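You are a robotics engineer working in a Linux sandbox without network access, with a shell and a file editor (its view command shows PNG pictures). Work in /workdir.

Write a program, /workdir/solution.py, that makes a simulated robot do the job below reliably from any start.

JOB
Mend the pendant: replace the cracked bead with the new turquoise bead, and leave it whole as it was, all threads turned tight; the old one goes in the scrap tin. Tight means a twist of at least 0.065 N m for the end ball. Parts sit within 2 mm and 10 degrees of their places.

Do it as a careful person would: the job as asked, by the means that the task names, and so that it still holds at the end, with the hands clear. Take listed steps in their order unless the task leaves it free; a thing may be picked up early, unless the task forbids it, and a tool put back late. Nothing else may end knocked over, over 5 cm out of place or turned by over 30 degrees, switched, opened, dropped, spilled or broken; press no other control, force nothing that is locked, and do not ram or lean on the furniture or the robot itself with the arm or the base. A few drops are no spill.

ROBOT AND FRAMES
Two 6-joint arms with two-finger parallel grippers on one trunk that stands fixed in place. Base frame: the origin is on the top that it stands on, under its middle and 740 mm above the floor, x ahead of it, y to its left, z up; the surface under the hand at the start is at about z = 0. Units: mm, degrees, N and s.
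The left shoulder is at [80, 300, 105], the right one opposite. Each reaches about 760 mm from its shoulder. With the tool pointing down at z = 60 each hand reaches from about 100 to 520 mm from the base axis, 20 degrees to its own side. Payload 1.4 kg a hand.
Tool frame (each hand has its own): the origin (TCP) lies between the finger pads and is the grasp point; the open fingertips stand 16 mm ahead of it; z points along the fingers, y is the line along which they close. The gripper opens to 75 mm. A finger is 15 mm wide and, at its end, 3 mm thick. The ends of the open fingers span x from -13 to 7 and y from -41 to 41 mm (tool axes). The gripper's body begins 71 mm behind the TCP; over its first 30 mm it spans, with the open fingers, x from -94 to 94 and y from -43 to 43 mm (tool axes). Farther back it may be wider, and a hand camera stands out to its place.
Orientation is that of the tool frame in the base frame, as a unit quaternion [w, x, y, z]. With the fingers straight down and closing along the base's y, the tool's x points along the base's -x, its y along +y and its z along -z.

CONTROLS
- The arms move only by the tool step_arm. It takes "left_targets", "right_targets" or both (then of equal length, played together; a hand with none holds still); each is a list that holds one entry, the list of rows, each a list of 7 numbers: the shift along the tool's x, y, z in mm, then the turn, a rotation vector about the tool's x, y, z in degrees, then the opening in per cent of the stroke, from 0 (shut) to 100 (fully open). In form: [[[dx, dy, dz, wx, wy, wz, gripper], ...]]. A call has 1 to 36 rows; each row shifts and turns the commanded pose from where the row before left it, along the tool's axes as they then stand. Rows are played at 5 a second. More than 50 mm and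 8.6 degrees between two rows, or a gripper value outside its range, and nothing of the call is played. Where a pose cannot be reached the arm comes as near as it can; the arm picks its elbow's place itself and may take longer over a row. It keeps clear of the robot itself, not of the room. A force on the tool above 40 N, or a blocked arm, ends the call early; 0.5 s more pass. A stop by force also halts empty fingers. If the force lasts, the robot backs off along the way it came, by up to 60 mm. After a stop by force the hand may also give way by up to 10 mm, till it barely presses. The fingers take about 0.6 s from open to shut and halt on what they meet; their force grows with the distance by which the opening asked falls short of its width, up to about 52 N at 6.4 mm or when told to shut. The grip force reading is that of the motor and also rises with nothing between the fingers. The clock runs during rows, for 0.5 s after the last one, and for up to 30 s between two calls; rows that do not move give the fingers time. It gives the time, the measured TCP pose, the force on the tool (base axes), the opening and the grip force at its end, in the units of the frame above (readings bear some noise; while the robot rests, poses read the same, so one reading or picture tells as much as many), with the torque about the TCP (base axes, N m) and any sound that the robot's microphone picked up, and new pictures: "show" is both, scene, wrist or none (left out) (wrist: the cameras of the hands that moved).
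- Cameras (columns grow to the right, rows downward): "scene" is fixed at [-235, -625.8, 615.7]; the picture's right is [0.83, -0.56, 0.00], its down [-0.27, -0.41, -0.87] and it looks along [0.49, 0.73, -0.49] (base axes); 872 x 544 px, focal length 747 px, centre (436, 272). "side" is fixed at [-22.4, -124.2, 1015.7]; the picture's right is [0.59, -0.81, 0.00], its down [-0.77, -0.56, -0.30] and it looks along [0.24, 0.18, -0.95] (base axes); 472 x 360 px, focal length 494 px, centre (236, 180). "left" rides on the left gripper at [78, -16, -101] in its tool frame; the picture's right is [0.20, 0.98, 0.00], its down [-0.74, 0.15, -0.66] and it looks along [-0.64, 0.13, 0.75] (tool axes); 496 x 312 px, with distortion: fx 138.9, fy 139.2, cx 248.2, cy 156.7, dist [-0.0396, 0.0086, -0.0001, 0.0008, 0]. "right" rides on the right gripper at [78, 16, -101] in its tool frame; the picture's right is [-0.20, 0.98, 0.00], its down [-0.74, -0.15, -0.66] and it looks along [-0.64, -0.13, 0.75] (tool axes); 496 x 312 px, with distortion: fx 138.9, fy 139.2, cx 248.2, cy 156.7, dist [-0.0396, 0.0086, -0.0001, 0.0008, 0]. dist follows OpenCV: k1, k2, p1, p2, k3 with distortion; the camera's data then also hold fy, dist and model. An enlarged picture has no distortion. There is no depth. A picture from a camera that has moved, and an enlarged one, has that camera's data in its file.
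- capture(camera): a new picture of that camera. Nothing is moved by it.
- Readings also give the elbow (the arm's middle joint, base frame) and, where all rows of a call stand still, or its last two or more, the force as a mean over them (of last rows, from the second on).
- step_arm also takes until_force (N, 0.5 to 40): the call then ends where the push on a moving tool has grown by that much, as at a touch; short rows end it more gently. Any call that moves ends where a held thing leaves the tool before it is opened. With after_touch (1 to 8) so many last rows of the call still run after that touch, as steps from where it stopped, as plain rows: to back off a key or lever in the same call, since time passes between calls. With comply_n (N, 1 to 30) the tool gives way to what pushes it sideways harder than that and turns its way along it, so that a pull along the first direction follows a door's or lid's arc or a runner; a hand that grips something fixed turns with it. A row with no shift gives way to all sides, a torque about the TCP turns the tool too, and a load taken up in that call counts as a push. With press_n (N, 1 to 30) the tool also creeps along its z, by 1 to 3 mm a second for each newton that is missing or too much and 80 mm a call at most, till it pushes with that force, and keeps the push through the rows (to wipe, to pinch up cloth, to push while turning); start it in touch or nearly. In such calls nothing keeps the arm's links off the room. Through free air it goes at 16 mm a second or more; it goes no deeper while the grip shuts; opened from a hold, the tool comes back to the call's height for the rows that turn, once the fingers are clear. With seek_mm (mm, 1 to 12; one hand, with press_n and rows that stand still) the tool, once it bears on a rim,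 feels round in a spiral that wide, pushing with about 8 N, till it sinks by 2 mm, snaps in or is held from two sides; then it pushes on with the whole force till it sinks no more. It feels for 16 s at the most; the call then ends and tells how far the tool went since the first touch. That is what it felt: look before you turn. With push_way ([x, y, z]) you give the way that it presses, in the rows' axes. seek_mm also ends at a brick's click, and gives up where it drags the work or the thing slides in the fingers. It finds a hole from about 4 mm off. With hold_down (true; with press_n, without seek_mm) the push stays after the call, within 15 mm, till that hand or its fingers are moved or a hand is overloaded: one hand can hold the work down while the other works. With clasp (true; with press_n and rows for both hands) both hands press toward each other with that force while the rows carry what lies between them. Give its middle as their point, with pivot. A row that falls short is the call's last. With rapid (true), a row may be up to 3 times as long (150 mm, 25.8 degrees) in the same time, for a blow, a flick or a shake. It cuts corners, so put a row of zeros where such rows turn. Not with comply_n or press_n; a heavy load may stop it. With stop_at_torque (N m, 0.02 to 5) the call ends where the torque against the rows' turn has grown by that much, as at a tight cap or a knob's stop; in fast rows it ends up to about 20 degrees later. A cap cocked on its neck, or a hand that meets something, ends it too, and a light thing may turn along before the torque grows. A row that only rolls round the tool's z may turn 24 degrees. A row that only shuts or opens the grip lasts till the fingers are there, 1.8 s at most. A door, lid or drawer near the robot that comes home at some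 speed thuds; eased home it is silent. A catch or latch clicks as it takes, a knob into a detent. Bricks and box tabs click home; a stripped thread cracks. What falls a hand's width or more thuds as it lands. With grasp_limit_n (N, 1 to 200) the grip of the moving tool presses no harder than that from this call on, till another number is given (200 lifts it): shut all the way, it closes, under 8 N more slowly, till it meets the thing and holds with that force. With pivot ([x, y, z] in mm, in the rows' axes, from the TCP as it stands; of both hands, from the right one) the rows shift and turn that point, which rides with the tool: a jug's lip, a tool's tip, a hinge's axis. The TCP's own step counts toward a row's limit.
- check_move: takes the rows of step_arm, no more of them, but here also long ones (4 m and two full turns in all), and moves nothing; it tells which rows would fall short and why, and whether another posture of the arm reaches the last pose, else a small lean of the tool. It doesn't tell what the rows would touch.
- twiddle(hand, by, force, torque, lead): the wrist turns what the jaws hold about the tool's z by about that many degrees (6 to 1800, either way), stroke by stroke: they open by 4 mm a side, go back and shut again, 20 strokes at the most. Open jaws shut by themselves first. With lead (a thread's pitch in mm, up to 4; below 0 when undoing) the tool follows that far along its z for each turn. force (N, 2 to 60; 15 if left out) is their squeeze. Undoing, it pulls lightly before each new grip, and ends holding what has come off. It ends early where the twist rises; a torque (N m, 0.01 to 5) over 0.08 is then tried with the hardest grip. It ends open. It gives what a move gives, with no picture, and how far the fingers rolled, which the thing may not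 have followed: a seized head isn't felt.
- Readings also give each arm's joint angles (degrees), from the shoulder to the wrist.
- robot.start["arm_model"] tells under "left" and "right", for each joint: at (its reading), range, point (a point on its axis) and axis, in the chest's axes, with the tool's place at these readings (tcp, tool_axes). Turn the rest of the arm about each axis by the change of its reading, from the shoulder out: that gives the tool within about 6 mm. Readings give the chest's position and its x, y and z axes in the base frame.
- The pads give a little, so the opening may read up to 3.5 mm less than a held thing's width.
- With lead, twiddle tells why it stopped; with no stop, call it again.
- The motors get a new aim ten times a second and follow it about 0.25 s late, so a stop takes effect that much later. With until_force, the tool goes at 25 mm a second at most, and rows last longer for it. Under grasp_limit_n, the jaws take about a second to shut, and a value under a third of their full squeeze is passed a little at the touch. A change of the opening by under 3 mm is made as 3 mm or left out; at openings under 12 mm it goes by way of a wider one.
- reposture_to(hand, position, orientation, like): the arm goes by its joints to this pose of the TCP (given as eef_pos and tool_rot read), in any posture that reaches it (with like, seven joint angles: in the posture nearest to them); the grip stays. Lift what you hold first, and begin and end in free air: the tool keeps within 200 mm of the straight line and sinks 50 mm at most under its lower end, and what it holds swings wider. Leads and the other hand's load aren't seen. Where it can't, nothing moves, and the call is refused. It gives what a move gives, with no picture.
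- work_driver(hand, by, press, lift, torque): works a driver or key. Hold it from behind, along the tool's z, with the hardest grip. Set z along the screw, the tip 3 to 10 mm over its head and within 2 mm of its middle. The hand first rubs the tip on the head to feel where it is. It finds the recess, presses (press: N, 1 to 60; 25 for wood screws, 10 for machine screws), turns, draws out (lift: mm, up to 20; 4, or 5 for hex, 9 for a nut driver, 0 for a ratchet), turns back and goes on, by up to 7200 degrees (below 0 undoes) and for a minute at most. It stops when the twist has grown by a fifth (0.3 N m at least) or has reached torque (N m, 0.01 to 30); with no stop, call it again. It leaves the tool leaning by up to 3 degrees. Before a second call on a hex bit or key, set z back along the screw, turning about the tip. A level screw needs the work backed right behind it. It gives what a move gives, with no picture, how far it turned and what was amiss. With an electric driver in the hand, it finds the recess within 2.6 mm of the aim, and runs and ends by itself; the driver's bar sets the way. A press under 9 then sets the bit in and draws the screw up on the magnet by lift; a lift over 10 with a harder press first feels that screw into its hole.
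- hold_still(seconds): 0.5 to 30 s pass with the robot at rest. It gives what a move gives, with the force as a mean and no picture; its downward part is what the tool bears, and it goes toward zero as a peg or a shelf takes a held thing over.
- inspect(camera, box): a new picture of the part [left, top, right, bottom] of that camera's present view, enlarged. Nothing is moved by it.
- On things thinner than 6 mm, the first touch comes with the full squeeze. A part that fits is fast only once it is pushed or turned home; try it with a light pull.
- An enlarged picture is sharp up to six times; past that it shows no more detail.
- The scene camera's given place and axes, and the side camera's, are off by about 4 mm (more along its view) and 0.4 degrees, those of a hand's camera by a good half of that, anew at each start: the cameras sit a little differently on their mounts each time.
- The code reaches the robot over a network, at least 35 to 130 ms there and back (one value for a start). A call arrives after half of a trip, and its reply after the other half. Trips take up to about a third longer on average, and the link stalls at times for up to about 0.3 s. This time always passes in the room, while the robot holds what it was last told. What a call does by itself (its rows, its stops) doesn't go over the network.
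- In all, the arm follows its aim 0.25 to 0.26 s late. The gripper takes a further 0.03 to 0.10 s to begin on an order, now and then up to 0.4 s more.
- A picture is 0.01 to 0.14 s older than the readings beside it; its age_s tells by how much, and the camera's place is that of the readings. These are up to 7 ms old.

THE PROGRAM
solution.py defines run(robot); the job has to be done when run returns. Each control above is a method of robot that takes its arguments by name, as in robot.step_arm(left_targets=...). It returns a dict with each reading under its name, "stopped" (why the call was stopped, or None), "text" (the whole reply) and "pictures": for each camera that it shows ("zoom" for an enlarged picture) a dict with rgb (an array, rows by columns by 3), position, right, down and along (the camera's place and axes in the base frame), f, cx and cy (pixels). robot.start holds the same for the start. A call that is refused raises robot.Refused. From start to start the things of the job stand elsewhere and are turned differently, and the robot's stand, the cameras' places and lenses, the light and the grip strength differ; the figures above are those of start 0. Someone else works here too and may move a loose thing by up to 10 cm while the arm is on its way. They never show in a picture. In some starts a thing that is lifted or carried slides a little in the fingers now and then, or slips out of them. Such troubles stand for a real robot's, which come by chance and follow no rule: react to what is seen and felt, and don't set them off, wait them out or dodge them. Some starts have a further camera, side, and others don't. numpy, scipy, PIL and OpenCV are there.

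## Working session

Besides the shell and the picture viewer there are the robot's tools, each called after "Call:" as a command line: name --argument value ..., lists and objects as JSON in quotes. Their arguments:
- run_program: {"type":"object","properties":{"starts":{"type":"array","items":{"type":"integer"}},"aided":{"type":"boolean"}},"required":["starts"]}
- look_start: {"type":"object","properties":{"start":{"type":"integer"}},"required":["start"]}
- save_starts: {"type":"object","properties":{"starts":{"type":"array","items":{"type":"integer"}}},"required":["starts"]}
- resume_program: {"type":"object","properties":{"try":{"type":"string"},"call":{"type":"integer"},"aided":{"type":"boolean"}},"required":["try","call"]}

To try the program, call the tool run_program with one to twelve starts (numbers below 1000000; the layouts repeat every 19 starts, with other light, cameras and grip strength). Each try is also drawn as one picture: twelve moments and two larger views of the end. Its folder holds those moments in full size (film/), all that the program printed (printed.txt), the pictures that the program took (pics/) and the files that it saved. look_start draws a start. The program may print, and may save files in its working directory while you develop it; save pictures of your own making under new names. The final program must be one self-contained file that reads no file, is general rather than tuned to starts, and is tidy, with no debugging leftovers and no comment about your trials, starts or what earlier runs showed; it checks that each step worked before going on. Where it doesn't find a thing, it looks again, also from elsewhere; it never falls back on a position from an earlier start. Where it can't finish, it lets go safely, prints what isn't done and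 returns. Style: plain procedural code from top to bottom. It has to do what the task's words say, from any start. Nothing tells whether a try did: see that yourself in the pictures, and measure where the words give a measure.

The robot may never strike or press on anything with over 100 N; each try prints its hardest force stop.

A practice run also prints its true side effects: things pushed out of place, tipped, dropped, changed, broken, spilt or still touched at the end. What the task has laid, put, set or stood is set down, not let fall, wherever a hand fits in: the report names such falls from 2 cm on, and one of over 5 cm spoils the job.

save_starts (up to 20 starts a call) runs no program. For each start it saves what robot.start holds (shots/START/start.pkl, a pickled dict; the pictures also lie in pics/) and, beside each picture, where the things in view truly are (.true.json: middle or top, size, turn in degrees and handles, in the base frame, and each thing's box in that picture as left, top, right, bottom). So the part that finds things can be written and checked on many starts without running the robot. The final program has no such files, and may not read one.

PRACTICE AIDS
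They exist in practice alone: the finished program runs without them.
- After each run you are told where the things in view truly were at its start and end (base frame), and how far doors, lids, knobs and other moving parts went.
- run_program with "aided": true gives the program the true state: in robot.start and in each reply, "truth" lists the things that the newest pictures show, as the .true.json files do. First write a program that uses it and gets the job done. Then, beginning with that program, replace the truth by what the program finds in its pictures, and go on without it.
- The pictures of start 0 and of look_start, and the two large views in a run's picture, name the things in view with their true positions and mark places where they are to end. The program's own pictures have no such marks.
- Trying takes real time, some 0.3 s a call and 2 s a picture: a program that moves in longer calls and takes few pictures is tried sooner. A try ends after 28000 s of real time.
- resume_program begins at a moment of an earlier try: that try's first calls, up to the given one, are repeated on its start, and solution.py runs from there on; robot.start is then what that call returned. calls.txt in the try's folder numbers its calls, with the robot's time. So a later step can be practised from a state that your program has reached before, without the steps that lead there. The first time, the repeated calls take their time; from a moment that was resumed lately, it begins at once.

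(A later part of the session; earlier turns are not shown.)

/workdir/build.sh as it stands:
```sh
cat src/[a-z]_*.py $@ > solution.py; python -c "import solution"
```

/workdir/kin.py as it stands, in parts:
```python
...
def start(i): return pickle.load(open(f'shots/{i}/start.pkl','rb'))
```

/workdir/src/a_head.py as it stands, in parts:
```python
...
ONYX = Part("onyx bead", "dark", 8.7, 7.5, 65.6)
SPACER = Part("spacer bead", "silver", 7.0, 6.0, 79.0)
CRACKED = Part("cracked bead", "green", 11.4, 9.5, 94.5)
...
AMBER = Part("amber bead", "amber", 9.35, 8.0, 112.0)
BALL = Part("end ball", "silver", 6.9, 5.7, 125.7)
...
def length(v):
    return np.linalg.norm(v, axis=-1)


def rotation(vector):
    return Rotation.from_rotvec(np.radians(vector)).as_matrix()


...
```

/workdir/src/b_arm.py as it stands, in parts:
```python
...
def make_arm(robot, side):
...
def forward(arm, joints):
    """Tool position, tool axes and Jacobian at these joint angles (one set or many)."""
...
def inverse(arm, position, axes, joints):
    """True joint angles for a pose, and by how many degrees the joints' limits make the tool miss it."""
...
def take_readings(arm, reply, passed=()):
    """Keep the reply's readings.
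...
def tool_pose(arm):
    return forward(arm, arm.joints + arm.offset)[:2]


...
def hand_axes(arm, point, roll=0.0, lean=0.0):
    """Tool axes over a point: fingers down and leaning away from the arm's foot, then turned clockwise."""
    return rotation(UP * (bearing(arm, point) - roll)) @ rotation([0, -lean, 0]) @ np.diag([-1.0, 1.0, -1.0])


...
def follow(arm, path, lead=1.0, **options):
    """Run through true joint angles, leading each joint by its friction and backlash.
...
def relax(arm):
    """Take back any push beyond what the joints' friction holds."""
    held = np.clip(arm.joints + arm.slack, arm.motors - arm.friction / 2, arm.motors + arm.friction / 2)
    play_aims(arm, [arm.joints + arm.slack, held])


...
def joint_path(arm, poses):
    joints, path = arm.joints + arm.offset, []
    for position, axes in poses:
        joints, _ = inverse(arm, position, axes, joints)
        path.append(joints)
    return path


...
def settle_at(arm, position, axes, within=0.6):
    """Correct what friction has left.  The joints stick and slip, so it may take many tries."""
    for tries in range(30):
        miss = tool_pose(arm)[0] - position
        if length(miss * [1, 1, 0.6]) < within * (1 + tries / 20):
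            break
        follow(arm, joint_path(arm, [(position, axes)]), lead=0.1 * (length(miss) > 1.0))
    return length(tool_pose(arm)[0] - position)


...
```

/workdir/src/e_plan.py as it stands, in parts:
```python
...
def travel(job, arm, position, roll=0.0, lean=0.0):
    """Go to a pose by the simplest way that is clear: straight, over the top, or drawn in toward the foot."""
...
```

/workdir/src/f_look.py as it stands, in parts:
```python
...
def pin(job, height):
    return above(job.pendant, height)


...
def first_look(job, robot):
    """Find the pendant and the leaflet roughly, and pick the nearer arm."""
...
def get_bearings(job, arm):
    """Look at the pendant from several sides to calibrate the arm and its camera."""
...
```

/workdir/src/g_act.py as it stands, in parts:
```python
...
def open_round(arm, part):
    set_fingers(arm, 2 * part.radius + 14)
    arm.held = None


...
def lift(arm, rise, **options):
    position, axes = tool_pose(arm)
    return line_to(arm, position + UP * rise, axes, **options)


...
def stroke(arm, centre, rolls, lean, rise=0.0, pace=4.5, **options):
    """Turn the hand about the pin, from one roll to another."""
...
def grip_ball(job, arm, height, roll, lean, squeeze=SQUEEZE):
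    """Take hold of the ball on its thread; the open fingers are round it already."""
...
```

```bash
cd /workdir && cat > ml.sh <<'EOF'
# ml.sh run from to  : moves log between two patterns
sed -n "/$2/,/$3/p" runs/$1/moves.txt | grep -v "feel sent" | sed 's/<<module>//; s/<_run_code//; s/  */ /g; s/\[ /[/g' | cut -c1-190
EOF
sh ml.sh 020_start2 "## down end" "## screw 1" | awk 'NR<75 || NR>82'; grep "## grip" runs/020_start2/moves.txt runs/020_start5/moves.txt | cut -c10-
```

```text
## down end ball 15.0 0.0 17 False [-2.68 4.05 -3.88]
346.1 set_fingers<open_round<put_down 2 p [241.61 64.48 10.74] aim-p [0.31 -1.43 -0.13] slack [0.16 0.31 -0.4 0.13 0.08 -0.06] j6 -11 F[-0.2, -1.4, 2.8] Tz0.01 gap28.3 g0.2 
348.1 line_to<lift<put_down 7 p [240.44 66.14 37.39] aim-p [1.54 -3.18 7.28] slack [0.16 -0.86 -0.82 0.48 0.07 -0.06] j6 -11 F[-0.5, -1.0, 0.1] Tz-0.01 gap28.3 g0.0 
## penda(144, 62, 63)y-111t0 end b(247, 56, 6)y179t0
349.2 set_fingers<open_round<take 2 p [240.4 66.18 37.39] aim-p [1.58 -3.21 7.29] slack [0.16 -0.86 -0.83 0.47 0.07 -0.06] j6 -11 F[-0.6, -0.6, -0.3] Tz-0.01 gap28.3 g0.1 
351.7 travel<take 8 p [241.81 63.8 44.38] aim-p [0.77 0.94 1.32] slack [-0.3 -0.61 0.41 -0.31 0.02 0.56] j6 2 F[-0.5, -1.0, -0.2] Tz-0.02 gap28.3 g0.1 
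353.8 line_to<take 6 p [242.92 62.71 28.99] aim-p [-0.75 2.07 -5.86] slack [0.05 0.8 0.49 -0.43 0.28 -0.16] j6 3 F[0.1, 0.3, 0.6] Tz0.03 gap28.3 g0.0 
355.7 line_to<take 4 p [241.84 64.92 18.46] aim-p [-0.84 0.28 -3.3 ] slack [0.27 0.55 0.14 -0.22 0.09 -0.82] j6 3 F[0.3, 0.4, 1.4] Tz0.0 gap28.3 g0.0 
356.7 feel<take 2 p [241.46 65.46 17.42] aim-p [-0.97 -0.2 -3.38] slack [0.26 0.76 -0.1 -0.04 0.08 -0.27] j6 3 F[0.3, 0.0, 0.8] Tz0.02 gap28.3 g0.1 
357.7 feel<take 2 p [240.52 65.96 14.69] aim-p [-0.34 -0.3 -2.14] slack [0.19 0.58 -0.19 0.04 0.1 -0.27] j6 3 F[-0.2, 0.4, 0.2] Tz0.01 gap28.3 g0.1 
358.7 feel<take 2 p [240.66 65.97 14.31] aim-p [-0.78 0.09 -3.25] slack [0.19 0.88 -0.26 0.16 0.08 -0.19] j6 3 F[0.4, -0.8, -0.1] Tz0.02 gap28.3 g0.1 
359.7 feel<take 2 p [240. 66.89 11.49] aim-p [-0.43 -0.42 -1.92] slack [0.19 0.62 -0.29 0.15 0.07 -0.19] j6 3 F[-0.8, 0.8, -0.3] Tz-0.01 gap28.3 g0.0 
360.7 feel<take 2 p [240.09 66.76 11.29] aim-p [-0.84 0.11 -3.2 ] slack [0.19 0.91 -0.31 0.22 0.07 -0.19] j6 3 F[0.5, 0.3, 2.3] Tz-0.01 gap28.3 g0.0 
361.7 feel<take 2 p [240.46 66.29 11.16] aim-p [-1.53 1. -4.55] slack [0.19 1.03 -0.09 0.13 0.07 -0.19] j6 3 F[0.0, -0.7, 2.4] Tz0.01 gap28.3 g0.0 
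362.7 feel<take 2 p [240.46 66.29 11.16] aim-p [-1.86 1.43 -6.03] slack [0.19 1.34 -0.09 0.13 0.07 -0.19] j6 3 F[0.3, -0.3, 5.1] Tz0.01 gap28.3 g0.1 
363.7 feel<take 2 p [240.33 66.42 10.94] aim-p [-2.06 1.73 -7.28] slack [0.19 1.46 0.08 -0.08 0.13 0.02] j6 3 F[-0.9, 0.8, 3.9] Tz0.02 gap28.3 g0.0 
364.7 feel<take 2 p [240.21 66.37 10.79] aim-p [-2.27 2.22 -8.61] slack [0.19 1.74 0.08 -0.07 0.18 0.02] j6 3 F[0.4, 0.2, 5.4] Tz0.02 gap28.3 g0.0 
365.7 feel<take 2 p [240.33 66.3 10.79] aim-p [-2.74 2.74 -10.08] slack [0.19 1.73 0.45 -0.45 0.16 0.02] j6 3 F[-0.2, 1.2, 3.8] Tz0.01 gap28.3 g0.1 
366.6 feel<take 2 p [240.12 66.59 10.47] aim-p [-2.87 2.9 -11.23] slack [0.19 2.04 0.36 -0.41 0.16 0.02] j6 3 F[-0.7, -0.7, 7.4] Tz0.01 gap28.3 g0.1 
367.4 relax<take 1 p [240.12 66.95 10.61] aim-p [-0.92 0.42 -2.19] slack [0.12 0.38 0.09 -0.07 0.05 0.02] j6 3 F[0.7, -1.1, 4.2] Tz-0.04 gap28.3 g0.0 
## floor -5.61 -3.88
368.8 line_to<take 3 p [239.83 66.71 10.66] aim-p [2. -3.05 1.38] slack [-0.06 -0.16 -0.28 -0.4 -0.23 -0.07] j6 2 F[0.9, 0.0, 2.4] Tz0.05 gap28.3 g0.1 
369.8 settle_at<take 1 p [240.15 66.68 10.76] aim-p [3.87 -6.46 0.48] slack [-0.02 0.62 -1.16 -0.38 -0.2 0.56] j6 3 F[-1.4, 1.8, -0.4] Tz0.02 gap28.3 g0.1 
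370.6 settle_at<take 1 p [244.65 60.12 12.47] aim-p [-1.08 0.25 -2.42] slack [0.03 0.63 -0.16 0.19 -0.13 0.23] j6 3 F[-0.7, 0.6, -0.1] Tz0.0 gap28.3 g0.0 
371.4 settle_at<take 1 p [244.18 60.68 11.36] aim-p [-3.84 4.11 -2.36] slack [0.08 0.33 0.38 0.66 -0.04 0.03] j6 3 F[0.9, 0.2, 0.6] Tz-0.02 gap28.3 g0.1 
372.2 settle_at<take 1 p [243.9 60.93 11.46] aim-p [-4.33 5.19 -2.27] slack [0.13 0.08 0.72 0.56 0.09 -0.17] j6 3 F[0.1, -0.4, 1.2] Tz-0.01 gap28.3 g0.0 
373.0 settle_at<take 1 p [243.76 60.82 11.45] aim-p [-3.67 5.17 -1.02] slack [0.18 -0.18 0.71 0.56 0.34 -0.25] j6 3 F[-0.1, -0.8, 1.5] Tz0.02 gap28.3 g1.0 
373.8 settle_at<take 1 p [243.2 62.05 10.69] aim-p [-2.77 3.68 0.94] slack [0.23 -0.41 0.47 0.6 0.36 -0.25] j6 3 F[1.1, -1.1, 2.0] Tz0.02 gap28.3 g0.1 
374.6 settle_at<take 1 p [243.05 62.7 10.78] aim-p [-2.64 2.64 1.74] slack [0.28 -0.37 0.19 0.76 0.26 -0.25] j6 3 F[1.3, -0.1, 1.5] Tz0.05 gap28.3 g0.0 
## take end ball 0.0 0 14 e 1.0 [242.38 63.16 0.09]
376.4 set_fingers<close_on<take 2 p [239.38 67.71 10.88] aim-p [1.03 -2.37 1.64] slack [0.28 -0.09 -0.38 -0.02 0.21 -0.24] j6 3 F[0.2, -0.5, -0.4] Tz0.01 gap13.0 g23.2 
## hold end ball [-5.02 0.32 10.73] expected [-5.57 -0.42 10.72] size [-3.54 0.04 8.79] 13.0
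378.5 line_to<lift<take 7 p [235.75 72.58 36.57] aim-p [4.01 -6.37 8.21] slack [0.28 -0.85 -1.23 0.07 0.2 -0.15] j6 2 F[0.1, 0.5, 0.3] Tz-0.04 gap13.0 g23.1 
386.5 travel<set_on_pin 36 p [143.09 58.6 162.42] aim-p [-2.18 1.55 -3.05] slack [0.34 -0.65 1.29 -0.69 0.11 0.34] j6 88 F[0.4, -0.6, -0.2] Tz0.0 gap13.0 g22.5 
387.7 travel<set_on_pin 3 p [138.82 58.5 162.39] aim-p [-2.41 1.53 -3.05] slack [0.45 -0.54 1.15 -0.55 0.19 0.33] j6 93 F[0.7, -0.9, 1.7] Tz-0.01 gap13.0 g22.8 
389.8 line_to<hover_over_pin<set_on_pin 6 p [137.13 60.58 143.72] aim-p [0.68 -1.24 0.26] slack [0.04 -0.39 0.29 -0.64 0.07 0.2 ] j6 94 F[-0.4, -0.3, 0.4] Tz0.02 gap13.0 g22.9 
390.8 settle_at<hover_over_pin<set_on_pin 1 p [137.27 60.25 143.77] aim-p [0.6 -0.28 0.41] slack [-0.06 -0.53 0.38 -0.53 0.04 0.13] j6 94 F[0.6, -1.4, 0.7] Tz-0.02 gap13.0 g22.7 
391.6 settle_at<hover_over_pin<set_on_pin 1 p [137.64 59.84 143.62] aim-p [0.38 0.66 0.5 ] slack [-0.17 -0.58 0.42 -0.34 -0.03 0.06] j6 94 F[0.7, -1.3, 0.5] Tz0.02 gap13.0 g22.7 
392.6 feel<set_on_pin 2 p [137.88 59.04 142.05] aim-p [0.53 0.73 -3.58] slack [-0.17 0.83 0.06 0.2 0.03 0.06] j6 94 F[0.2, 0.3, 0.9] Tz-0.03 gap13.0 g23.0 
393.6 feel<set_on_pin 2 p [138.41 59.19 138.9 ] aim-p [0.11 0.39 -1.93] slack [-0.17 0.48 0.03 0.15 -0.16 0.06] j6 94 F[0.0, 1.4, 0.5] Tz-0.02 gap13.0 g23.2 
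394.6 feel<set_on_pin 2 p [138.38 59.1 138.89] aim-p [0.23 0.29 -3.43] slack [-0.17 0.86 0.03 0.15 -0.13 -0.03] j6 94 F[0.0, 0.0, 0.9] Tz-0.01 gap13.0 g23.1 
395.6 feel<set_on_pin 2 p [138.39 59.07 138.48] aim-p [0.31 0.16 -4.52] slack [-0.17 1.08 0.07 0.09 -0.13 -0.03] j6 94 F[-0.3, 1.0, 1.9] Tz0.01 gap13.0 g22.6 
396.6 feel<set_on_pin 2 p [138.31 59.26 138.17] aim-p [0.47 -0.2 -5.72] slack [-0.17 1.45 0.01 0.1 -0.14 -0.03] j6 94 F[-0.1, 1.1, 1.9] Tz-0.01 gap13.0 g22.8 
397.8 feel<set_on_pin 2 p [138.61 59.47 135.84] aim-p [0.26 -0.57 -4.9 ] slack [-0.17 1.02 0.23 -0.21 -0.26 0.03] j6 93 F[0.0, 0.5, 2.8] Tz0.01 gap13.0 g23.2 
398.8 feel<set_on_pin 2 p [138.46 59.6 135.62] aim-p [0.49 -0.84 -6.19] slack [-0.17 1.29 0.27 -0.31 -0.24 0.03] j6 94 F[-0.5, 1.5, 2.9] Tz-0.04 gap13.0 g22.6 
399.8 feel<set_on_pin 2 p [138.45 59.64 135.54] aim-p [0.57 -1.02 -7.61] slack [-0.17 1.66 0.25 -0.31 -0.24 0.03] j6 94 F[-0.2, 2.0, 4.3] Tz-0.02 gap13.0 g23.0 
## pin end ball [0, 0, 0] e 0.4 [0.48 0.01 -5.84]
## penda(144, 62, 63)y-111t0 end b(144, 61, 128)y-98t0
409.3 stroke 36 p [144.14 63.71 134.9 ] aim-p [-4.16 -1.25 -1.61] slack [0.42 -0.65 0.8 -0.78 -0.94 -0.82] j6 -63 F[0.3, -0.4, 4.6] Tz-0.03 gap12.6 g20.9 
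411.9 stroke 10 p [145.05 61.86 135.09] aim-p [-5.3 1.42 -2.17] slack [0.51 -0.76 1.01 -0.37 -0.97 -0.4 ] j6 -87 F[0.3, 0.6, 4.2] Tz0.0 gap12.6 g21.2 
415.5 feel 2 p [144.99 61.81 135.25] aim-p [-2.16 -0.03 1.24] slack [0.28 -0.83 0.41 -0.32 -0.32 -0.35] j6 -87 F[-0.8, -0.5, 4.8] Tz-0.01 gap12.4 g21.6 
416.5 feel 2 p [144.57 62.22 135. ] aim-p [-1.78 -0.24 2.98] slack [0.17 -0.94 0.11 -0.12 -0.36 -0.35] j6 -87 F[1.7, 0.1, 3.5] Tz0.0 gap12.4 g21.6 
417.5 feel 2 p [144.58 62.19 135.09] aim-p [-1.82 0.01 4.39] slack [0.17 -1.31 0.12 -0.12 -0.37 -0.35] j6 -87 F[1.7, -0.3, 3.6] Tz0.04 gap12.4 g21.5 
418.5 feel 2 p [144.19 62.03 135.1 ] aim-p [-1.47 0.4 5.87] slack [0.17 -1.66 0.12 -0.14 -0.22 -0.15] j6 -88 F[1.0, -1.1, 0.2] Tz0.0 gap12.4 g21.2 
## screw 0 None Tz 0.02 j6 -87.4 -0.4 z 135.09 False 12.4 penda(144, 61, 63)y-111t0 end b(144, 61, 128)y74t0
419.4 relax 1 p [144.13 62.21 134.71] aim-p [-0.36 -0.29 0.82] slack [0. -0.27 0.04 -0.12 -0.13 -0.03] j6 -88 F[0.1, 0.9, 3.2] Tz0.03 gap12.4 g20.8 
420.6 set_fingers<open_round 2 p [142.25 62.38 133.72] aim-p [1.52 -0.47 1.8 ] slack [0.05 -0.16 -0.16 -0.05 0.57 0.15] j6 -88 F[0.7, 0.3, -0.7] Tz0.02 gap27.5 g0.0 
428.4 stroke 36 p [140.18 63.69 134.73] aim-p [3.17 1.09 6.5 ] slack [-0.54 -1.24 -0.44 0.26 0.37 0.33] j6 69 F[0.4, -0.6, 0.0] Tz-0.02 gap27.5 g0.1 
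431.1 stroke 10 p [140.37 65.08 134.83] aim-p [2.31 1.05 6.27] slack [-0.39 -1.04 -0.55 0.49 0.29 0.44] j6 93 F[0.5, -1.0, 0.3] Tz0.03 gap27.5 g0.0 
432.6 line_to<grip_ball 3 p [142.07 62.49 136.65] aim-p [3.21 -1.67 5.77] slack [-0.32 -0.87 -0.56 -0.26 0.21 0. ] j6 93 F[0.9, -0.8, 0.5] Tz-0.05 gap27.5 g0.1 
433.4 settle_at<grip_ball 1 p [141.9 62.63 137.59] aim-p [2.71 -1.23 4.88] slack [-0.31 -0.72 -0.48 -0.24 0.15 -0.39] j6 92 F[-0.3, -0.6, 0.0] Tz0.02 gap27.5 g0.1 
434.2 settle_at<grip_ball 1 p [142.14 62.23 139.66] aim-p [2.32 -0.9 2.85] slack [-0.22 -0.17 -0.53 -0. 0.21 -0.32] j6 92 F[-0.8, -1.0, -0.9] Tz0.01 gap27.5 g0.1 
436.0 set_fingers<close_on<grip_ball 2 p [142.3 62.22 140.63] aim-p [2.16 -0.89 1.88] slack [-0.22 0.02 -0.47 0. 0.16 -0.25] j6 92 F[-0.8, 0.3, 0.5] Tz0.03 gap13.0 g23.8 
## grip e 0.8 [0.47 -0.25 1.7 ] 13.0 h 127.73 seen [0.37 -0.2 0. ]
444.6 stroke 36 p [141.94 62.56 140.65] aim-p [-0.89 -0.09 -0.62] slack [0.26 0.05 0.11 0.07 0.01 -0.62] j6 -63 F[-0.4, -0.4, 4.3] Tz0.03 gap13.0 g23.4 
447.2 stroke 10 p [141.97 61.74 141.15] aim-p [-1.19 1.87 -1.28] slack [0.08 -0.05 0.29 0.36 -0.19 -0.82] j6 -87 F[0.4, -1.6, 1.7] Tz0.01 gap13.0 g23.7 
## screw 1 None Tz -0.02 j6 -86.99 -0.82 z 141.15 None 13.0 penda(144, 61, 63)y-111t0 end b(144, 61, 127)y-124t0
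start2/moves.txt:## grip e 0.9 [-0.57 -0.28  0.48] 12.4 h 125.7 seen [0.22 0.06 0.  ]
start2/moves.txt:## grip e 0.7 [-0.81 -0.31  0.06] 12.4 h 125.95 seen [ 0.51 -0.2   0.  ]
start2/moves.txt:## grip e 0.7 [0.71 0.17 0.64] 12.6 h 126.2 seen [ 0.56 -0.22  0.  ]
start2/moves.txt:## grip e 0.8 [ 1.22  0.52 -0.75] 12.6 h 126.45 seen [ 0.54 -0.24  0.  ]
start2/moves.txt:## grip e 0.8 [ 0.18 -0.05  0.3 ] 12.6 h 126.7 seen [ 0.48 -0.08  0.  ]
start2/moves.txt:## grip e 0.5 [-0.07 -0.12 -0.74] 12.6 h 126.95 seen [ 0.54 -0.22  0.  ]
start2/moves.txt:## grip e 0.5 [-1.37 -0.06 -0.35] 12.8 h 127.2 seen [ 0.52 -0.23  0.  ]
start2/moves.txt:## grip e 0.7 [-0.25 -0.    0.06] 12.6 h 127.45 seen [ 0.51 -0.22  0.  ]
start2/moves.txt:## grip e 0.8 [ 0.47 -0.25  1.7 ] 13.0 h 127.73 seen [ 0.37 -0.2   0.  ]
start2/moves.txt:## grip e 1.2 [ 0.15 -0.15 -1.16] 12.4 h 127.46 seen [ 0.46 -0.3   0.  ]
start2/moves.txt:## grip e 0.9 [ 0.29 -0.34 -0.94] 13.0 h 127.19 seen [ 0.36 -0.38  0.  ]
start2/moves.txt:## grip e 0.6 [-0.86 -0.58  0.05] 12.8 h 126.92 seen [ 0.37 -0.38  0.  ]
start2/moves.txt:## grip e 0.4 [-0.35 -0.25 -0.13] 12.8 h 126.65 seen [ 0.37 -0.35  0.  ]
start2/moves.txt:## grip e 0.6 [ 0.13  0.31 -0.33] 12.8 h 126.38 seen [ 0.37 -0.32  0.  ]
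start2/moves.txt:## grip e 0.8 [ 0.48 -0.2  -0.13] 12.8 h 126.11 seen [ 0.35 -0.33  0.  ]
start5/moves.txt:## grip e 0.3 [-0.28  0.   -0.12] 12.4 h 125.7 seen [0.44 0.09 0.  ]
start5/moves.txt:## grip e 0.5 [ 0.38 -0.5  -0.23] 12.4 h 125.95 seen [ 0.37 -0.    0.  ]
start5/moves.txt:## grip e 0.7 [ 0.45 -0.7  -0.47] 12.7 h 126.2 seen [ 0.44 -0.    0.  ]
start5/moves.txt:## grip e 0.6 [ 0.69 -0.09 -0.34] 12.7 h 126.45 seen [0.46 0.01 0.  ]
start5/moves.txt:## grip e 0.4 [ 0.24  0.03 -0.57] 12.7 h 126.7 seen [ 0.48 -0.03 -0.  ]
start5/moves.txt:## grip e 0.6 [-0.16  0.25  0.5 ] 12.7 h 126.95 seen [ 0.38 -0.06  0.  ]
start5/moves.txt:## grip e 0.3 [ 0.17 -0.16 -0.22] 12.7 h 127.2 seen [0.56 0.04 0.  ]
start5/moves.txt:## grip e 0.4 [ 0.39 -0.26 -0.12] 12.7 h 127.45 seen [0.54 0.03 0.  ]
start5/moves.txt:## grip e 0.6 [-0.77 -0.66  0.03] 13.1 h 127.73 seen [ 0.16 -0.1   0.  ]
start5/moves.txt:## grip e 0.8 [ 0.12 -0.66  0.74] 12.4 h 127.46 seen [ 0.25 -0.14  0.  ]
start5/moves.txt:## grip e 0.6 [ 0.65  0.51 -0.39] 12.9 h 127.19 seen [-0.09 -0.42  0.  ]
start5/moves.txt:## grip e 0.9 [ 0.28 -0.69  0.42] 12.9 h 126.92 seen [ 0.29 -0.14  0.  ]
start5/moves.txt:## grip e 0.6 [ 0.11 -0.46 -0.27] 12.7 h 126.65 seen [ 0.16 -0.16  0.  ]
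start5/moves.txt:## grip e 1.2 [ 0.15 -0.34 -1.2 ] 13.1 h 126.38 seen [ 0.19 -0.14  0.  ]
start5/moves.txt:## grip e 0.9 [ 0.56 -0.41 -0.31] 12.4 h 126.11 seen [ 0.22 -0.19  0.  ]
```

```bash
cd /workdir && grep -h "\['" runs/020_start*/moves.txt | sed 's/.*\[\(.[A-Za-z].*\)$/\1/' | sort | uniq -c | head; cat > exp.py <<'EOF'
def TQ(arm):
    r=arm.robot.hold_still(seconds=3); return r[arm.side+'_torque'][2]
def yaws(robot):
    r=robot.capture(camera='scene'); T={t['name']:t for t in r.get('truth',[]) if 'centre' in t}
    return [int(T[k]['yaw']) for k in ('end ball','amber bead','pendant clamp') if k in T]
def run(robot):
    job=SimpleNamespace(arms={s:make_arm(robot,s) for s in ('left','right')},leaflet=None,tray=None,tin=None,lying={},calibrated=False,stack=[ONYX,SPACER,CRACKED,AMBER,BALL],ball_loose=False)
    arm=first_look(job,robot); get_bearings(job,arm)
    open_round(arm,BALL); lean=0
    travel(job, arm, pin(job, BALL.seat + 25), 0, lean); job.ball_loose=True
    grip_ball(job,arm,BALL.seat,0,0); roll=0
    for step,n in ((-2,12),(2,30),(6,8)):
        out=[]
        for k in range(n):
            p,A=tool_pose(arm); ax=hand_axes(arm,pin(job,0),roll+step)@hand_axes(arm,pin(job,0),roll).T; roll+=step
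            aim=arm.joints+arm.slack; P,B,_=forward(arm,aim)
            q=inverse(arm,P,B@rotation([0,0,step]),aim+arm.offset)[0]-arm.offset if 0 else None
            r=robot.step_arm(**{arm.side+'_targets':[[[0,0,0,0,0,step/3,0]]*3]}); take_readings(arm,r)
            ex=[l for l in r['text'].split('\n') if 'sound' in l or 'crack' in l and 'truth' not in l]
            out.append(f"{roll}:{arm.motors[5]:.1f},T{TQ(arm)},{yaws(robot) if k%2 else ''}{ex or ''}")
        print(' '.join(out))
    open_round(arm,BALL); lift(arm,40)
EOF
sh build.sh dbg.py exp.py
```

```text
      1 'stopped in row 21 (left hand): the torque grew by the amount asked; the commanded pose is now the measured one']
      1 'stopped in row 22 (left hand): the torque grew by the amount asked; the commanded pose is now the measured one']
```

Call:
run_program --starts '[2]' --aided true

```text
start 2: the program ran to its end; ended at 303 s after 164 calls; force stops 0; side effects: none; picture: runs/021_start2/film.png
truly, at the start (base frame, mm): pendant clamp middle [144.0, 61.0, 63.0], turned -111.0 degrees; onyx bead middle [144.0, 61.0, 66.0], turned -111.0 degrees; spacer bead middle [144.0, 61.0, 79.0], turned -111.0 degrees; turquoise bead middle [242.0, 165.0, 16.0], turned -121.0 degrees; amber bead middle [144.0, 61.0, 112.0], turned -111.0 degrees; end ball middle [144.0, 61.0, 126.0], turned -111.0 degrees; cracked bead middle [144.0, 61.0, 94.0], turned -111.0 degrees; scrap tin top [283.0, -64.0, 4.0], turned -179.0 degrees; bead tray middle [270.0, 190.0, 7.0], turned -90.0 degrees; scrap tin middle [283.0, -64.0, 9.0], turned -179.0 degrees; leaflet middle [513.0, -74.0, 133.0], turned -106.0 degrees
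truly, at the end (base frame, mm): pendant clamp middle [145.0, 61.0, 63.0], turned -113.0 degrees; onyx bead middle [145.0, 61.0, 65.0], turned -113.0 degrees; spacer bead middle [145.0, 61.0, 79.0], turned -114.0 degrees; turquoise bead middle [242.0, 165.0, 16.0], turned -121.0 degrees; amber bead middle [145.0, 61.0, 112.0], turned -115.0 degrees; end ball middle [145.0, 61.0, 126.0], turned -162.0 degrees; cracked bead middle [145.0, 61.0, 94.0], turned -115.0 degrees; scrap tin top [283.0, -64.0, 4.0], turned -179.0 degrees; bead tray middle [270.0, 190.0, 7.0], turned -90.0 degrees; scrap tin middle [283.0, -64.0, 9.0], turned -179.0 degrees; leaflet middle [513.0, -74.0, 133.0], turned -106.0 degrees
-2:3.4,T-0.02, -4:5.2,T-0.05,[-108, -111, -111] -6:7.0,T-0.07, -8:8.7,T-0.04,[-104, -111, -111] -10:10.5,T-0.05, -12:12.3,T-0.06,[-100, -111, -111] -14:13.7,T-0.03, -16:15.7,T-0.01,[-96, -111, -111] -18:17.0,T-0.02, -20:18.9,T-0.04,[-92, -110, -111] -22:20.8,T-0.04, -24:22.3,T-0.04,[-88, -110, -111]
-22:22.0,T-0.03, -20:20.5,T-0.01,[-89, -110, -111] -18:18.5,T0.0, -16:16.7,T0.01,[-92, -110, -111] -14:15.0,T-0.02, -12:13.4,T0.05,[-92, -111, -111] -10:11.8,T0.0, -8:9.6,T0.0,[-92, -111, -111] -6:8.1,T-0.03, -4:6.8,T0.03,[-93, -111, -111] -2:5.0,T0.03, 0:3.3,T0.01,[-96, -111, -111] 2:1.7,T0.04, 4:-0.3,T0.03,[-99, -111, -111] 6:-1.9,T0.01, 8:-3.8,T0.04,[-102, -111, -111] 10:-5.6,T0.05, 12:-6.9,T0.06,[-106, -111, -111] 14:-8.8,T0.02, 16:-10.7,T0.05,[-110, -111, -111] 18:-12.1,T0.05, 20:-13.7,T0.01,[-113, -112, -111] 22:-15.6,T0.05, 24:-17.2,T0.06,[-117, -112, -111] 26:-18.8,T0.05, 28:-20.8,T0.05,[-121, -112, -111] 30:-22.4,T0.07, 32:-23.9,T0.04,[-124, -112, -111] 34:-25.7,T0.01, 36:-27.3,T0.05,[-128, -113, -111]
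42:-32.6,T0.04, 48:-37.8,T0.01,[-139, -114, -112] 54:-43.1,T0.06, 60:-48.2,T0.03,[-150, -114, -112] 66:-53.4,T0.07, 72:-59.1,T0.07,[-158, -115, -113] 78:-64.5,T0.08, 84:-69.8,T0.05,[-162, -115, -113]
```

```bash
cd /workdir && cat > exp.py <<'EOF'
def yaws(robot):
    r=robot.capture(camera='scene'); T={t['name']:t for t in r.get('truth',[]) if 'centre' in t}
    return [float(T[k]['yaw']) for k in ('end ball','amber bead','pendant clamp') if k in T]
def roll_now(arm):
    p,A=tool_pose(arm); l=hand_axes(arm,p).T@A; return np.degrees(np.arctan2(-l[0,1],l[1,1]))
def run(robot):
    job=SimpleNamespace(arms={s:make_arm(robot,s) for s in ('left','right')},leaflet=None,tray=None,tin=None,lying={},calibrated=False,stack=[ONYX,SPACER,CRACKED,AMBER,BALL],ball_loose=False)
    print([t for t in robot.start['truth'] if 'ball' in t['name'] or 'centre' not in t])
    arm=first_look(job,robot); get_bearings(job,arm)
    open_round(arm,BALL); lean=0
    travel(job, arm, pin(job, BALL.seat + 25), -30, lean); job.ball_loose=True
    grip_ball(job,arm,BALL.seat,-30,0)
    def go(by,T,pace=1.0):
        r0=roll_now(arm); s=stroke(arm,pin(job,BALL.seat),(r0,r0+by),0,0,pace,stop_at_torque=T)
        ex=[l for l in arm.reply['text'].split('\n') if not l.startswith(('left','right','chest','time','truth','stopped'))]
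        print(by,T,'roll %.1f'%roll_now(arm),s and s[:18],'Tz',arm.reply[arm.side+'_torque'][2],'sl %.2f'%arm.slack[5],yaws(robot),arm.gap,ex or '')
        return s
    for T in (.02,.03,.04,.06,.08,.1):
        if not go(-5,T,.5): break
    go(-55,.2,2)
    for T in (.02,.03,.04,.05,.06,.07,.08,.1,.12,.15,.2,.3):
        for k in range(4):
            if roll_now(arm)>80: break
            if go(20,T): break
    open_round(arm,BALL); lift(arm,40)
EOF
sh build.sh dbg.py exp.py
```

```text
(no output)
```

Call:
run_program --starts '[2,5]' --aided true

```text
start 2: the program ran to its end; ended at 147 s after 83 calls; force stops 0; side effects: none; picture: runs/022_start2/film.png
truly, at the start (base frame, mm): pendant clamp middle [144.0, 61.0, 63.0], turned -111.0 degrees; onyx bead middle [144.0, 61.0, 66.0], turned -111.0 degrees; spacer bead middle [144.0, 61.0, 79.0], turned -111.0 degrees; turquoise bead middle [242.0, 165.0, 16.0], turned -121.0 degrees; amber bead middle [144.0, 61.0, 112.0], turned -111.0 degrees; end ball middle [144.0, 61.0, 126.0], turned -111.0 degrees; cracked bead middle [144.0, 61.0, 94.0], turned -111.0 degrees; scrap tin top [283.0, -64.0, 4.0], turned -179.0 degrees; bead tray middle [270.0, 190.0, 7.0], turned -90.0 degrees; scrap tin middle [283.0, -64.0, 9.0], turned -179.0 degrees; leaflet middle [513.0, -74.0, 133.0], turned -106.0 degrees
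truly, at the end (base frame, mm): pendant clamp middle [144.0, 61.0, 63.0], turned -111.0 degrees; onyx bead middle [144.0, 61.0, 65.0], turned -112.0 degrees; spacer bead middle [144.0, 61.0, 79.0], turned -113.0 degrees; turquoise bead middle [242.0, 165.0, 16.0], turned -121.0 degrees; amber bead middle [144.0, 61.0, 112.0], turned -115.0 degrees; end ball middle [144.0, 61.0, 126.0], turned -161.0 degrees; cracked bead middle [144.0, 61.0, 94.0], turned -114.0 degrees; scrap tin top [283.0, -64.0, 4.0], turned -179.0 degrees; bead tray middle [270.0, 190.0, 7.0], turned -90.0 degrees; scrap tin middle [283.0, -64.0, 9.0], turned -179.0 degrees; leaflet middle [513.0, -74.0, 133.0], turned -106.0 degrees
[{'name': 'end ball', 'centre': [144.0, 61.0, 126.0], 'size': [14.0, 14.0, 13.0], 'yaw': -111.0, 'tilt': 0, 'foot_top_z': [120.0, 132.0]}, {'name': 'scrap tin', 'top': [283.0, -64.0, 4.0], 'size': [84.0, 84.0], 'yaw': -179.0}]
-5 0.02 roll -30.2 stopped in row 3 ( Tz -0.02 sl 0.04 [-111.0, -111.0, -111.0] 12.2 
-5 0.03 roll -30.3 stopped in row 2 ( Tz 0.01 sl 0.13 [-111.0, -111.0, -111.0] 12.2 
-5 0.04 roll -30.6 stopped in row 3 ( Tz 0.0 sl 0.13 [-111.0, -111.0, -111.0] 12.2 
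-5 0.06 roll -35.2 None Tz -0.01 sl 0.99 [-107.0, -111.0, -111.0] 12.2 
-55 0.2 roll -90.7 None Tz -0.04 sl -0.17 [-52.0, -109.0, -111.0] 12.2 
20 0.02 roll -90.5 stopped in row 4 ( Tz -0.03 sl -0.13 [-52.0, -110.0, -111.0] 12.2 
20 0.03 roll -89.6 stopped in row 4 ( Tz 0.02 sl -0.13 [-53.0, -110.0, -111.0] 12.2 
20 0.04 roll -86.3 stopped in row 7 ( Tz -0.03 sl -0.13 [-56.0, -110.0, -111.0] 12.2 
20 0.05 roll -66.5 None Tz 0.02 sl -0.76 [-75.0, -113.0, -111.0] 12.2 
20 0.05 roll -66.1 stopped in row 3 ( Tz -0.01 sl -0.13 [-75.0, -113.0, -111.0] 12.2 
20 0.06 roll -46.2 None Tz 0.04 sl -0.77 [-94.0, -113.0, -111.0] 12.2 
20 0.06 roll -26.6 None Tz 0.03 sl -0.68 [-113.0, -114.0, -111.0] 12.2 
20 0.06 roll -6.9 None Tz 0.07 sl -0.81 [-131.0, -114.0, -111.0] 12.4 
20 0.06 roll -3.8 stopped in row 7 ( Tz -0.02 sl -0.13 [-135.0, -114.0, -111.0] 12.4 
20 0.07 roll -3.5 stopped in row 3 ( Tz 0.02 sl -0.13 [-135.0, -114.0, -111.0] 12.4 
20 0.08 roll -3.4 stopped in row 3 ( Tz 0.03 sl -0.13 [-135.0, -114.0, -111.0] 12.4 
20 0.1 roll -3.0 stopped in row 3 ( Tz 0.01 sl -0.13 [-135.0, -114.0, -111.0] 12.4 
20 0.12 roll 4.1 stopped in row 10  Tz 0.02 sl -0.13 [-141.0, -114.0, -111.0] 12.4 
20 0.15 roll 23.4 None Tz 0.11 sl -1.01 [-152.0, -115.0, -111.0] 12.8 
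20 0.15 roll 43.5 None Tz 0.04 sl -0.08 [-155.0, -115.0, -111.0] 12.8 
20 0.15 roll 63.9 None Tz 0.16 sl 0.02 [-156.0, -115.0, -111.0] 12.4 
20 0.15 roll 84.4 None Tz 0.08 sl -0.28 [-161.0, -115.0, -111.0] 13.0

start 5: the program ran to its end; ended at 147 s after 78 calls; force stops 0; side effects: none; picture: runs/022_start5/film.png
truly, at the start (base frame, mm): pendant clamp middle [151.0, 97.0, 63.0], turned -101.0 degrees; onyx bead middle [151.0, 97.0, 66.0], turned -101.0 degrees; spacer bead middle [151.0, 97.0, 79.0], turned -101.0 degrees; turquoise bead middle [211.0, 240.0, 16.0], turned -111.0 degrees; amber bead middle [151.0, 97.0, 112.0], turned -101.0 degrees; end ball middle [151.0, 97.0, 126.0], turned -101.0 degrees; cracked bead middle [151.0, 97.0, 94.0], turned -101.0 degrees; scrap tin top [174.0, -64.0, 4.0], turned -107.0 degrees; leaflet middle [404.0, 185.0, 133.0], turned -90.0 degrees; bead tray middle [206.0, 252.0, 7.0], turned -83.0 degrees; scrap tin middle [174.0, -64.0, 9.0], turned -107.0 degrees
truly, at the end (base frame, mm): pendant clamp middle [152.0, 97.0, 63.0], turned -102.0 degrees; onyx bead middle [152.0, 97.0, 65.0], turned -102.0 degrees; spacer bead middle [151.0, 97.0, 79.0], turned -103.0 degrees; turquoise bead middle [211.0, 240.0, 16.0], turned -111.0 degrees; amber bead middle [151.0, 97.0, 112.0], turned -105.0 degrees; end ball middle [152.0, 97.0, 126.0], turned -154.0 degrees; cracked bead middle [151.0, 97.0, 94.0], turned -104.0 degrees; scrap tin top [174.0, -64.0, 4.0], turned -107.0 degrees; scrap tin middle [174.0, -64.0, 9.0], turned -107.0 degrees; bead tray middle [206.0, 252.0, 7.0], turned -83.0 degrees; leaflet middle [404.0, 185.0, 133.0], turned -90.0 degrees
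[{'name': 'end ball', 'centre': [151.0, 97.0, 126.0], 'size': [14.0, 14.0, 13.0], 'yaw': -101.0, 'tilt': 0, 'foot_top_z': [120.0, 132.0]}, {'name': 'scrap tin', 'top': [174.0, -64.0, 4.0], 'size': [84.0, 84.0], 'yaw': -107.0}]
-5 0.02 roll -29.9 stopped in row 3 ( Tz -0.03 sl 0.12 [-101.0, -101.0, -101.0] 12.4 
-5 0.03 roll -31.7 stopped in row 7 ( Tz 0.02 sl 0.12 [-100.0, -101.0, -101.0] 12.2 
-5 0.04 roll -35.5 stopped in row 11  Tz -0.01 sl 0.12 [-97.0, -101.0, -101.0] 12.2 
-5 0.06 roll -40.0 None Tz 0.01 sl 0.95 [-93.0, -100.0, -101.0] 12.2 
-55 0.2 roll -95.4 None Tz -0.07 sl -0.36 [-38.0, -99.0, -101.0] 12.2 
20 0.02 roll -94.9 stopped in row 5 ( Tz 0.0 sl -0.12 [-39.0, -99.0, -101.0] 12.2 
20 0.03 roll -91.1 stopped in row 7 ( Tz -0.02 sl -0.12 [-43.0, -100.0, -101.0] 12.2 
20 0.04 roll -89.1 stopped in row 5 ( Tz -0.01 sl -0.12 [-45.0, -100.0, -101.0] 12.2 
20 0.05 roll -69.5 None Tz 0.02 sl -0.92 [-64.0, -103.0, -101.0] 12.2 
20 0.05 roll -49.6 None Tz 0.04 sl -0.35 [-83.0, -103.0, -101.0] 12.2 
20 0.05 roll -29.7 None Tz 0.06 sl -0.66 [-102.0, -103.0, -101.0] 12.2 
20 0.05 roll -9.8 None Tz 0.06 sl -0.42 [-121.0, -104.0, -101.0] 12.4 
20 0.06 roll 10.2 None Tz 0.09 sl -0.52 [-139.0, -104.0, -101.0] 12.4 
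20 0.06 roll 29.9 None Tz 0.07 sl -0.48 [-146.0, -105.0, -102.0] 12.9 
20 0.06 roll 50.5 None Tz 0.0 sl 0.14 [-148.0, -105.0, -102.0] 12.7 
20 0.06 roll 62.8 stopped in row 14  Tz -0.02 sl -0.12 [-148.0, -105.0, -102.0] 12.2 
20 0.07 roll 62.9 stopped in row 2 ( Tz 0.01 sl -0.12 [-148.0, -105.0, -102.0] 12.2 
20 0.08 roll 64.0 stopped in row 5 ( Tz -0.01 sl -0.12 [-149.0, -105.0, -102.0] 12.2 
20 0.1 roll 83.5 None Tz 0.06 sl -0.91 [-154.0, -105.0, -102.0] 12.9
```

```bash
cd /workdir && python - <<'EOF'
s=open('src/b_arm.py').read()
s=s.replace('''        follow(arm, joint_path(arm, [(position, axes)]), lead=0.1 * (length(miss) > 1.0))
    return''','''        follow(arm, joint_path(arm, [(position, axes)]), lead=0.1 * (length(miss) > 1.0))
    relax(arm)
    return''')
open('src/b_arm.py','w').write(s)
s=open('exp.py').read()
a=s.index("    grip_ball(job,arm,BALL.seat,-30,0)")
s=s[:a]+'''    def go(by,pace=2.0):
        r0=roll_now(arm); s=stroke(arm,pin(job,BALL.seat),(r0,r0+by),0,0,pace)
        ex=[l for l in arm.reply['text'].split('\\n') if not l.startswith(('left','right','chest','time','truth','stopped'))]
        if ex or s: print(s,ex)
        return arm.reply[arm.side+'_torque'][2]
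    for N in (0,7,14,22,30,40,200,200):
        grip_ball(job,arm,BALL.seat,-30,0,N or 7) 
        if not N: open_round(arm,BALL)
        go(20); T=[go(8) for k in range(7)]
        print(N,arm.reply[arm.side+'_grip_force'],arm.gap,T,'mean %.3f'%np.mean(T),yaws(robot))
        relax(arm); open_round(arm,BALL); stroke(arm,pin(job,BALL.seat+2),(roll_now(arm),-30),0)
    open_round(arm,BALL); lift(arm,40)
'''
s=s.replace("    print([t for t in robot.start['truth'] if 'ball' in t['name'] or 'centre' not in t])\n","")
open('exp.py','w').write(s)
EOF
sh build.sh dbg.py exp.py
```

```text
(no output)
```

Call:
run_program --starts '[2,5]' --aided true

```text
start 2: the program ran to its end; ended at 276 s after 179 calls; force stops 0; side effects: none; picture: runs/023_start2/film.png
truly, at the start (base frame, mm): pendant clamp middle [144.0, 61.0, 63.0], turned -111.0 degrees; onyx bead middle [144.0, 61.0, 66.0], turned -111.0 degrees; spacer bead middle [144.0, 61.0, 79.0], turned -111.0 degrees; turquoise bead middle [242.0, 165.0, 16.0], turned -121.0 degrees; amber bead middle [144.0, 61.0, 112.0], turned -111.0 degrees; end ball middle [144.0, 61.0, 126.0], turned -111.0 degrees; cracked bead middle [144.0, 61.0, 94.0], turned -111.0 degrees; scrap tin top [283.0, -64.0, 4.0], turned -179.0 degrees; bead tray middle [270.0, 190.0, 7.0], turned -90.0 degrees; scrap tin middle [283.0, -64.0, 9.0], turned -179.0 degrees; leaflet middle [513.0, -74.0, 133.0], turned -106.0 degrees
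truly, at the end (base frame, mm): pendant clamp middle [143.0, 60.0, 63.0], turned -120.0 degrees; onyx bead middle [143.0, 60.0, 65.0], turned -122.0 degrees; spacer bead middle [143.0, 60.0, 79.0], turned -123.0 degrees; turquoise bead middle [242.0, 165.0, 16.0], turned -121.0 degrees; amber bead middle [143.0, 60.0, 112.0], turned -127.0 degrees; end ball middle [143.0, 60.0, 126.0], turned 118.0 degrees; cracked bead middle [143.0, 60.0, 94.0], turned -125.0 degrees; scrap tin top [283.0, -64.0, 4.0], turned -179.0 degrees; bead tray middle [270.0, 190.0, 7.0], turned -90.0 degrees; scrap tin middle [283.0, -64.0, 9.0], turned -179.0 degrees; leaflet middle [513.0, -74.0, 133.0], turned -106.0 degrees
0 0.0 27.7 [0.01, 0.0, 0.0, -0.02, -0.01, -0.01, 0.01] mean -0.003 [-111.0, -111.0, -111.0]
7 10.4 13.3 [0.07, 0.03, -0.01, 0.05, 0.05, 0.02, 0.03] mean 0.034 [-118.0, -112.0, -111.0]
14 14.6 12.4 [0.09, 0.06, 0.03, 0.06, 0.09, 0.02, 0.07] mean 0.060 [-143.0, -113.0, -111.0]
22 23.0 12.8 [0.0, 0.07, 0.05, 0.06, 0.08, 0.06, 0.05] mean 0.053 [-157.0, -114.0, -111.0]
30 31.7 12.4 [0.19, 0.15, 0.11, 0.09, -0.01, 0.12, 0.12] mean 0.110 [-180.0, -115.0, -111.0]
40 30.7 12.2 [0.13, 0.13, 0.13, 0.11, 0.03, 0.03, 0.17] mean 0.104 [174.0, -116.0, -112.0]
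200 57.1 12.2 [0.25, 0.08, 0.07, 0.27, 0.22, 0.35, 0.21] mean 0.207 [135.0, -118.0, -112.0]
200 57.5 12.2 [0.28, 0.24, 0.24, 0.24, 0.29, 0.15, 0.08] mean 0.217 [118.0, -127.0, -120.0]

start 5: the program ran to its end; ended at 280 s after 185 calls; force stops 0; side effects: none; picture: runs/023_start5/film.png
truly, at the start (base frame, mm): pendant clamp middle [151.0, 97.0, 63.0], turned -101.0 degrees; onyx bead middle [151.0, 97.0, 66.0], turned -101.0 degrees; spacer bead middle [151.0, 97.0, 79.0], turned -101.0 degrees; turquoise bead middle [211.0, 240.0, 16.0], turned -111.0 degrees; amber bead middle [151.0, 97.0, 112.0], turned -101.0 degrees; end ball middle [151.0, 97.0, 126.0], turned -101.0 degrees; cracked bead middle [151.0, 97.0, 94.0], turned -101.0 degrees; scrap tin top [174.0, -64.0, 4.0], turned -107.0 degrees; leaflet middle [404.0, 185.0, 133.0], turned -90.0 degrees; bead tray middle [206.0, 252.0, 7.0], turned -83.0 degrees; scrap tin middle [174.0, -64.0, 9.0], turned -107.0 degrees
truly, at the end (base frame, mm): pendant clamp middle [151.0, 93.0, 63.0], turned -135.0 degrees; onyx bead middle [151.0, 93.0, 65.0], turned -137.0 degrees; spacer bead middle [151.0, 93.0, 79.0], turned -139.0 degrees; turquoise bead middle [211.0, 240.0, 16.0], turned -111.0 degrees; amber bead middle [151.0, 93.0, 112.0], turned -142.0 degrees; end ball middle [151.0, 93.0, 126.0], turned 90.0 degrees; cracked bead middle [151.0, 93.0, 94.0], turned -141.0 degrees; scrap tin top [174.0, -64.0, 4.0], turned -107.0 degrees; scrap tin middle [174.0, -64.0, 9.0], turned -107.0 degrees; bead tray middle [206.0, 252.0, 7.0], turned -83.0 degrees; leaflet middle [404.0, 185.0, 133.0], turned -90.0 degrees
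0 0.1 27.6 [0.04, 0.01, 0.04, -0.01, -0.01, 0.02, 0.01] mean 0.014 [-101.0, -101.0, -101.0]
7 10.5 13.3 [0.05, -0.01, 0.04, 0.0, 0.06, 0.05, 0.03] mean 0.031 [-112.0, -102.0, -101.0]
14 12.8 12.7 [0.08, 0.08, 0.04, 0.04, 0.03, 0.01, 0.06] mean 0.049 [-130.0, -103.0, -101.0]
22 22.0 12.9 [0.04, 0.06, 0.08, 0.08, 0.09, 0.06, 0.03] mean 0.063 [-147.0, -104.0, -101.0]
30 28.9 12.7 [0.09, 0.07, 0.02, 0.07, 0.19, 0.16, 0.15] mean 0.107 [-165.0, -105.0, -101.0]
40 37.6 12.2 [0.1, 0.17, 0.17, 0.23, 0.11, 0.06, 0.08] mean 0.131 [173.0, -108.0, -104.0]
200 60.1 12.7 [0.32, 0.28, 0.27, 0.32, 0.24, 0.24, 0.24] mean 0.273 [116.0, -128.0, -122.0]
200 60.1 12.0 [0.34, 0.3, 0.29, 0.21, 0.16, 0.04, 0.19] mean 0.219 [90.0, -142.0, -135.0]
```

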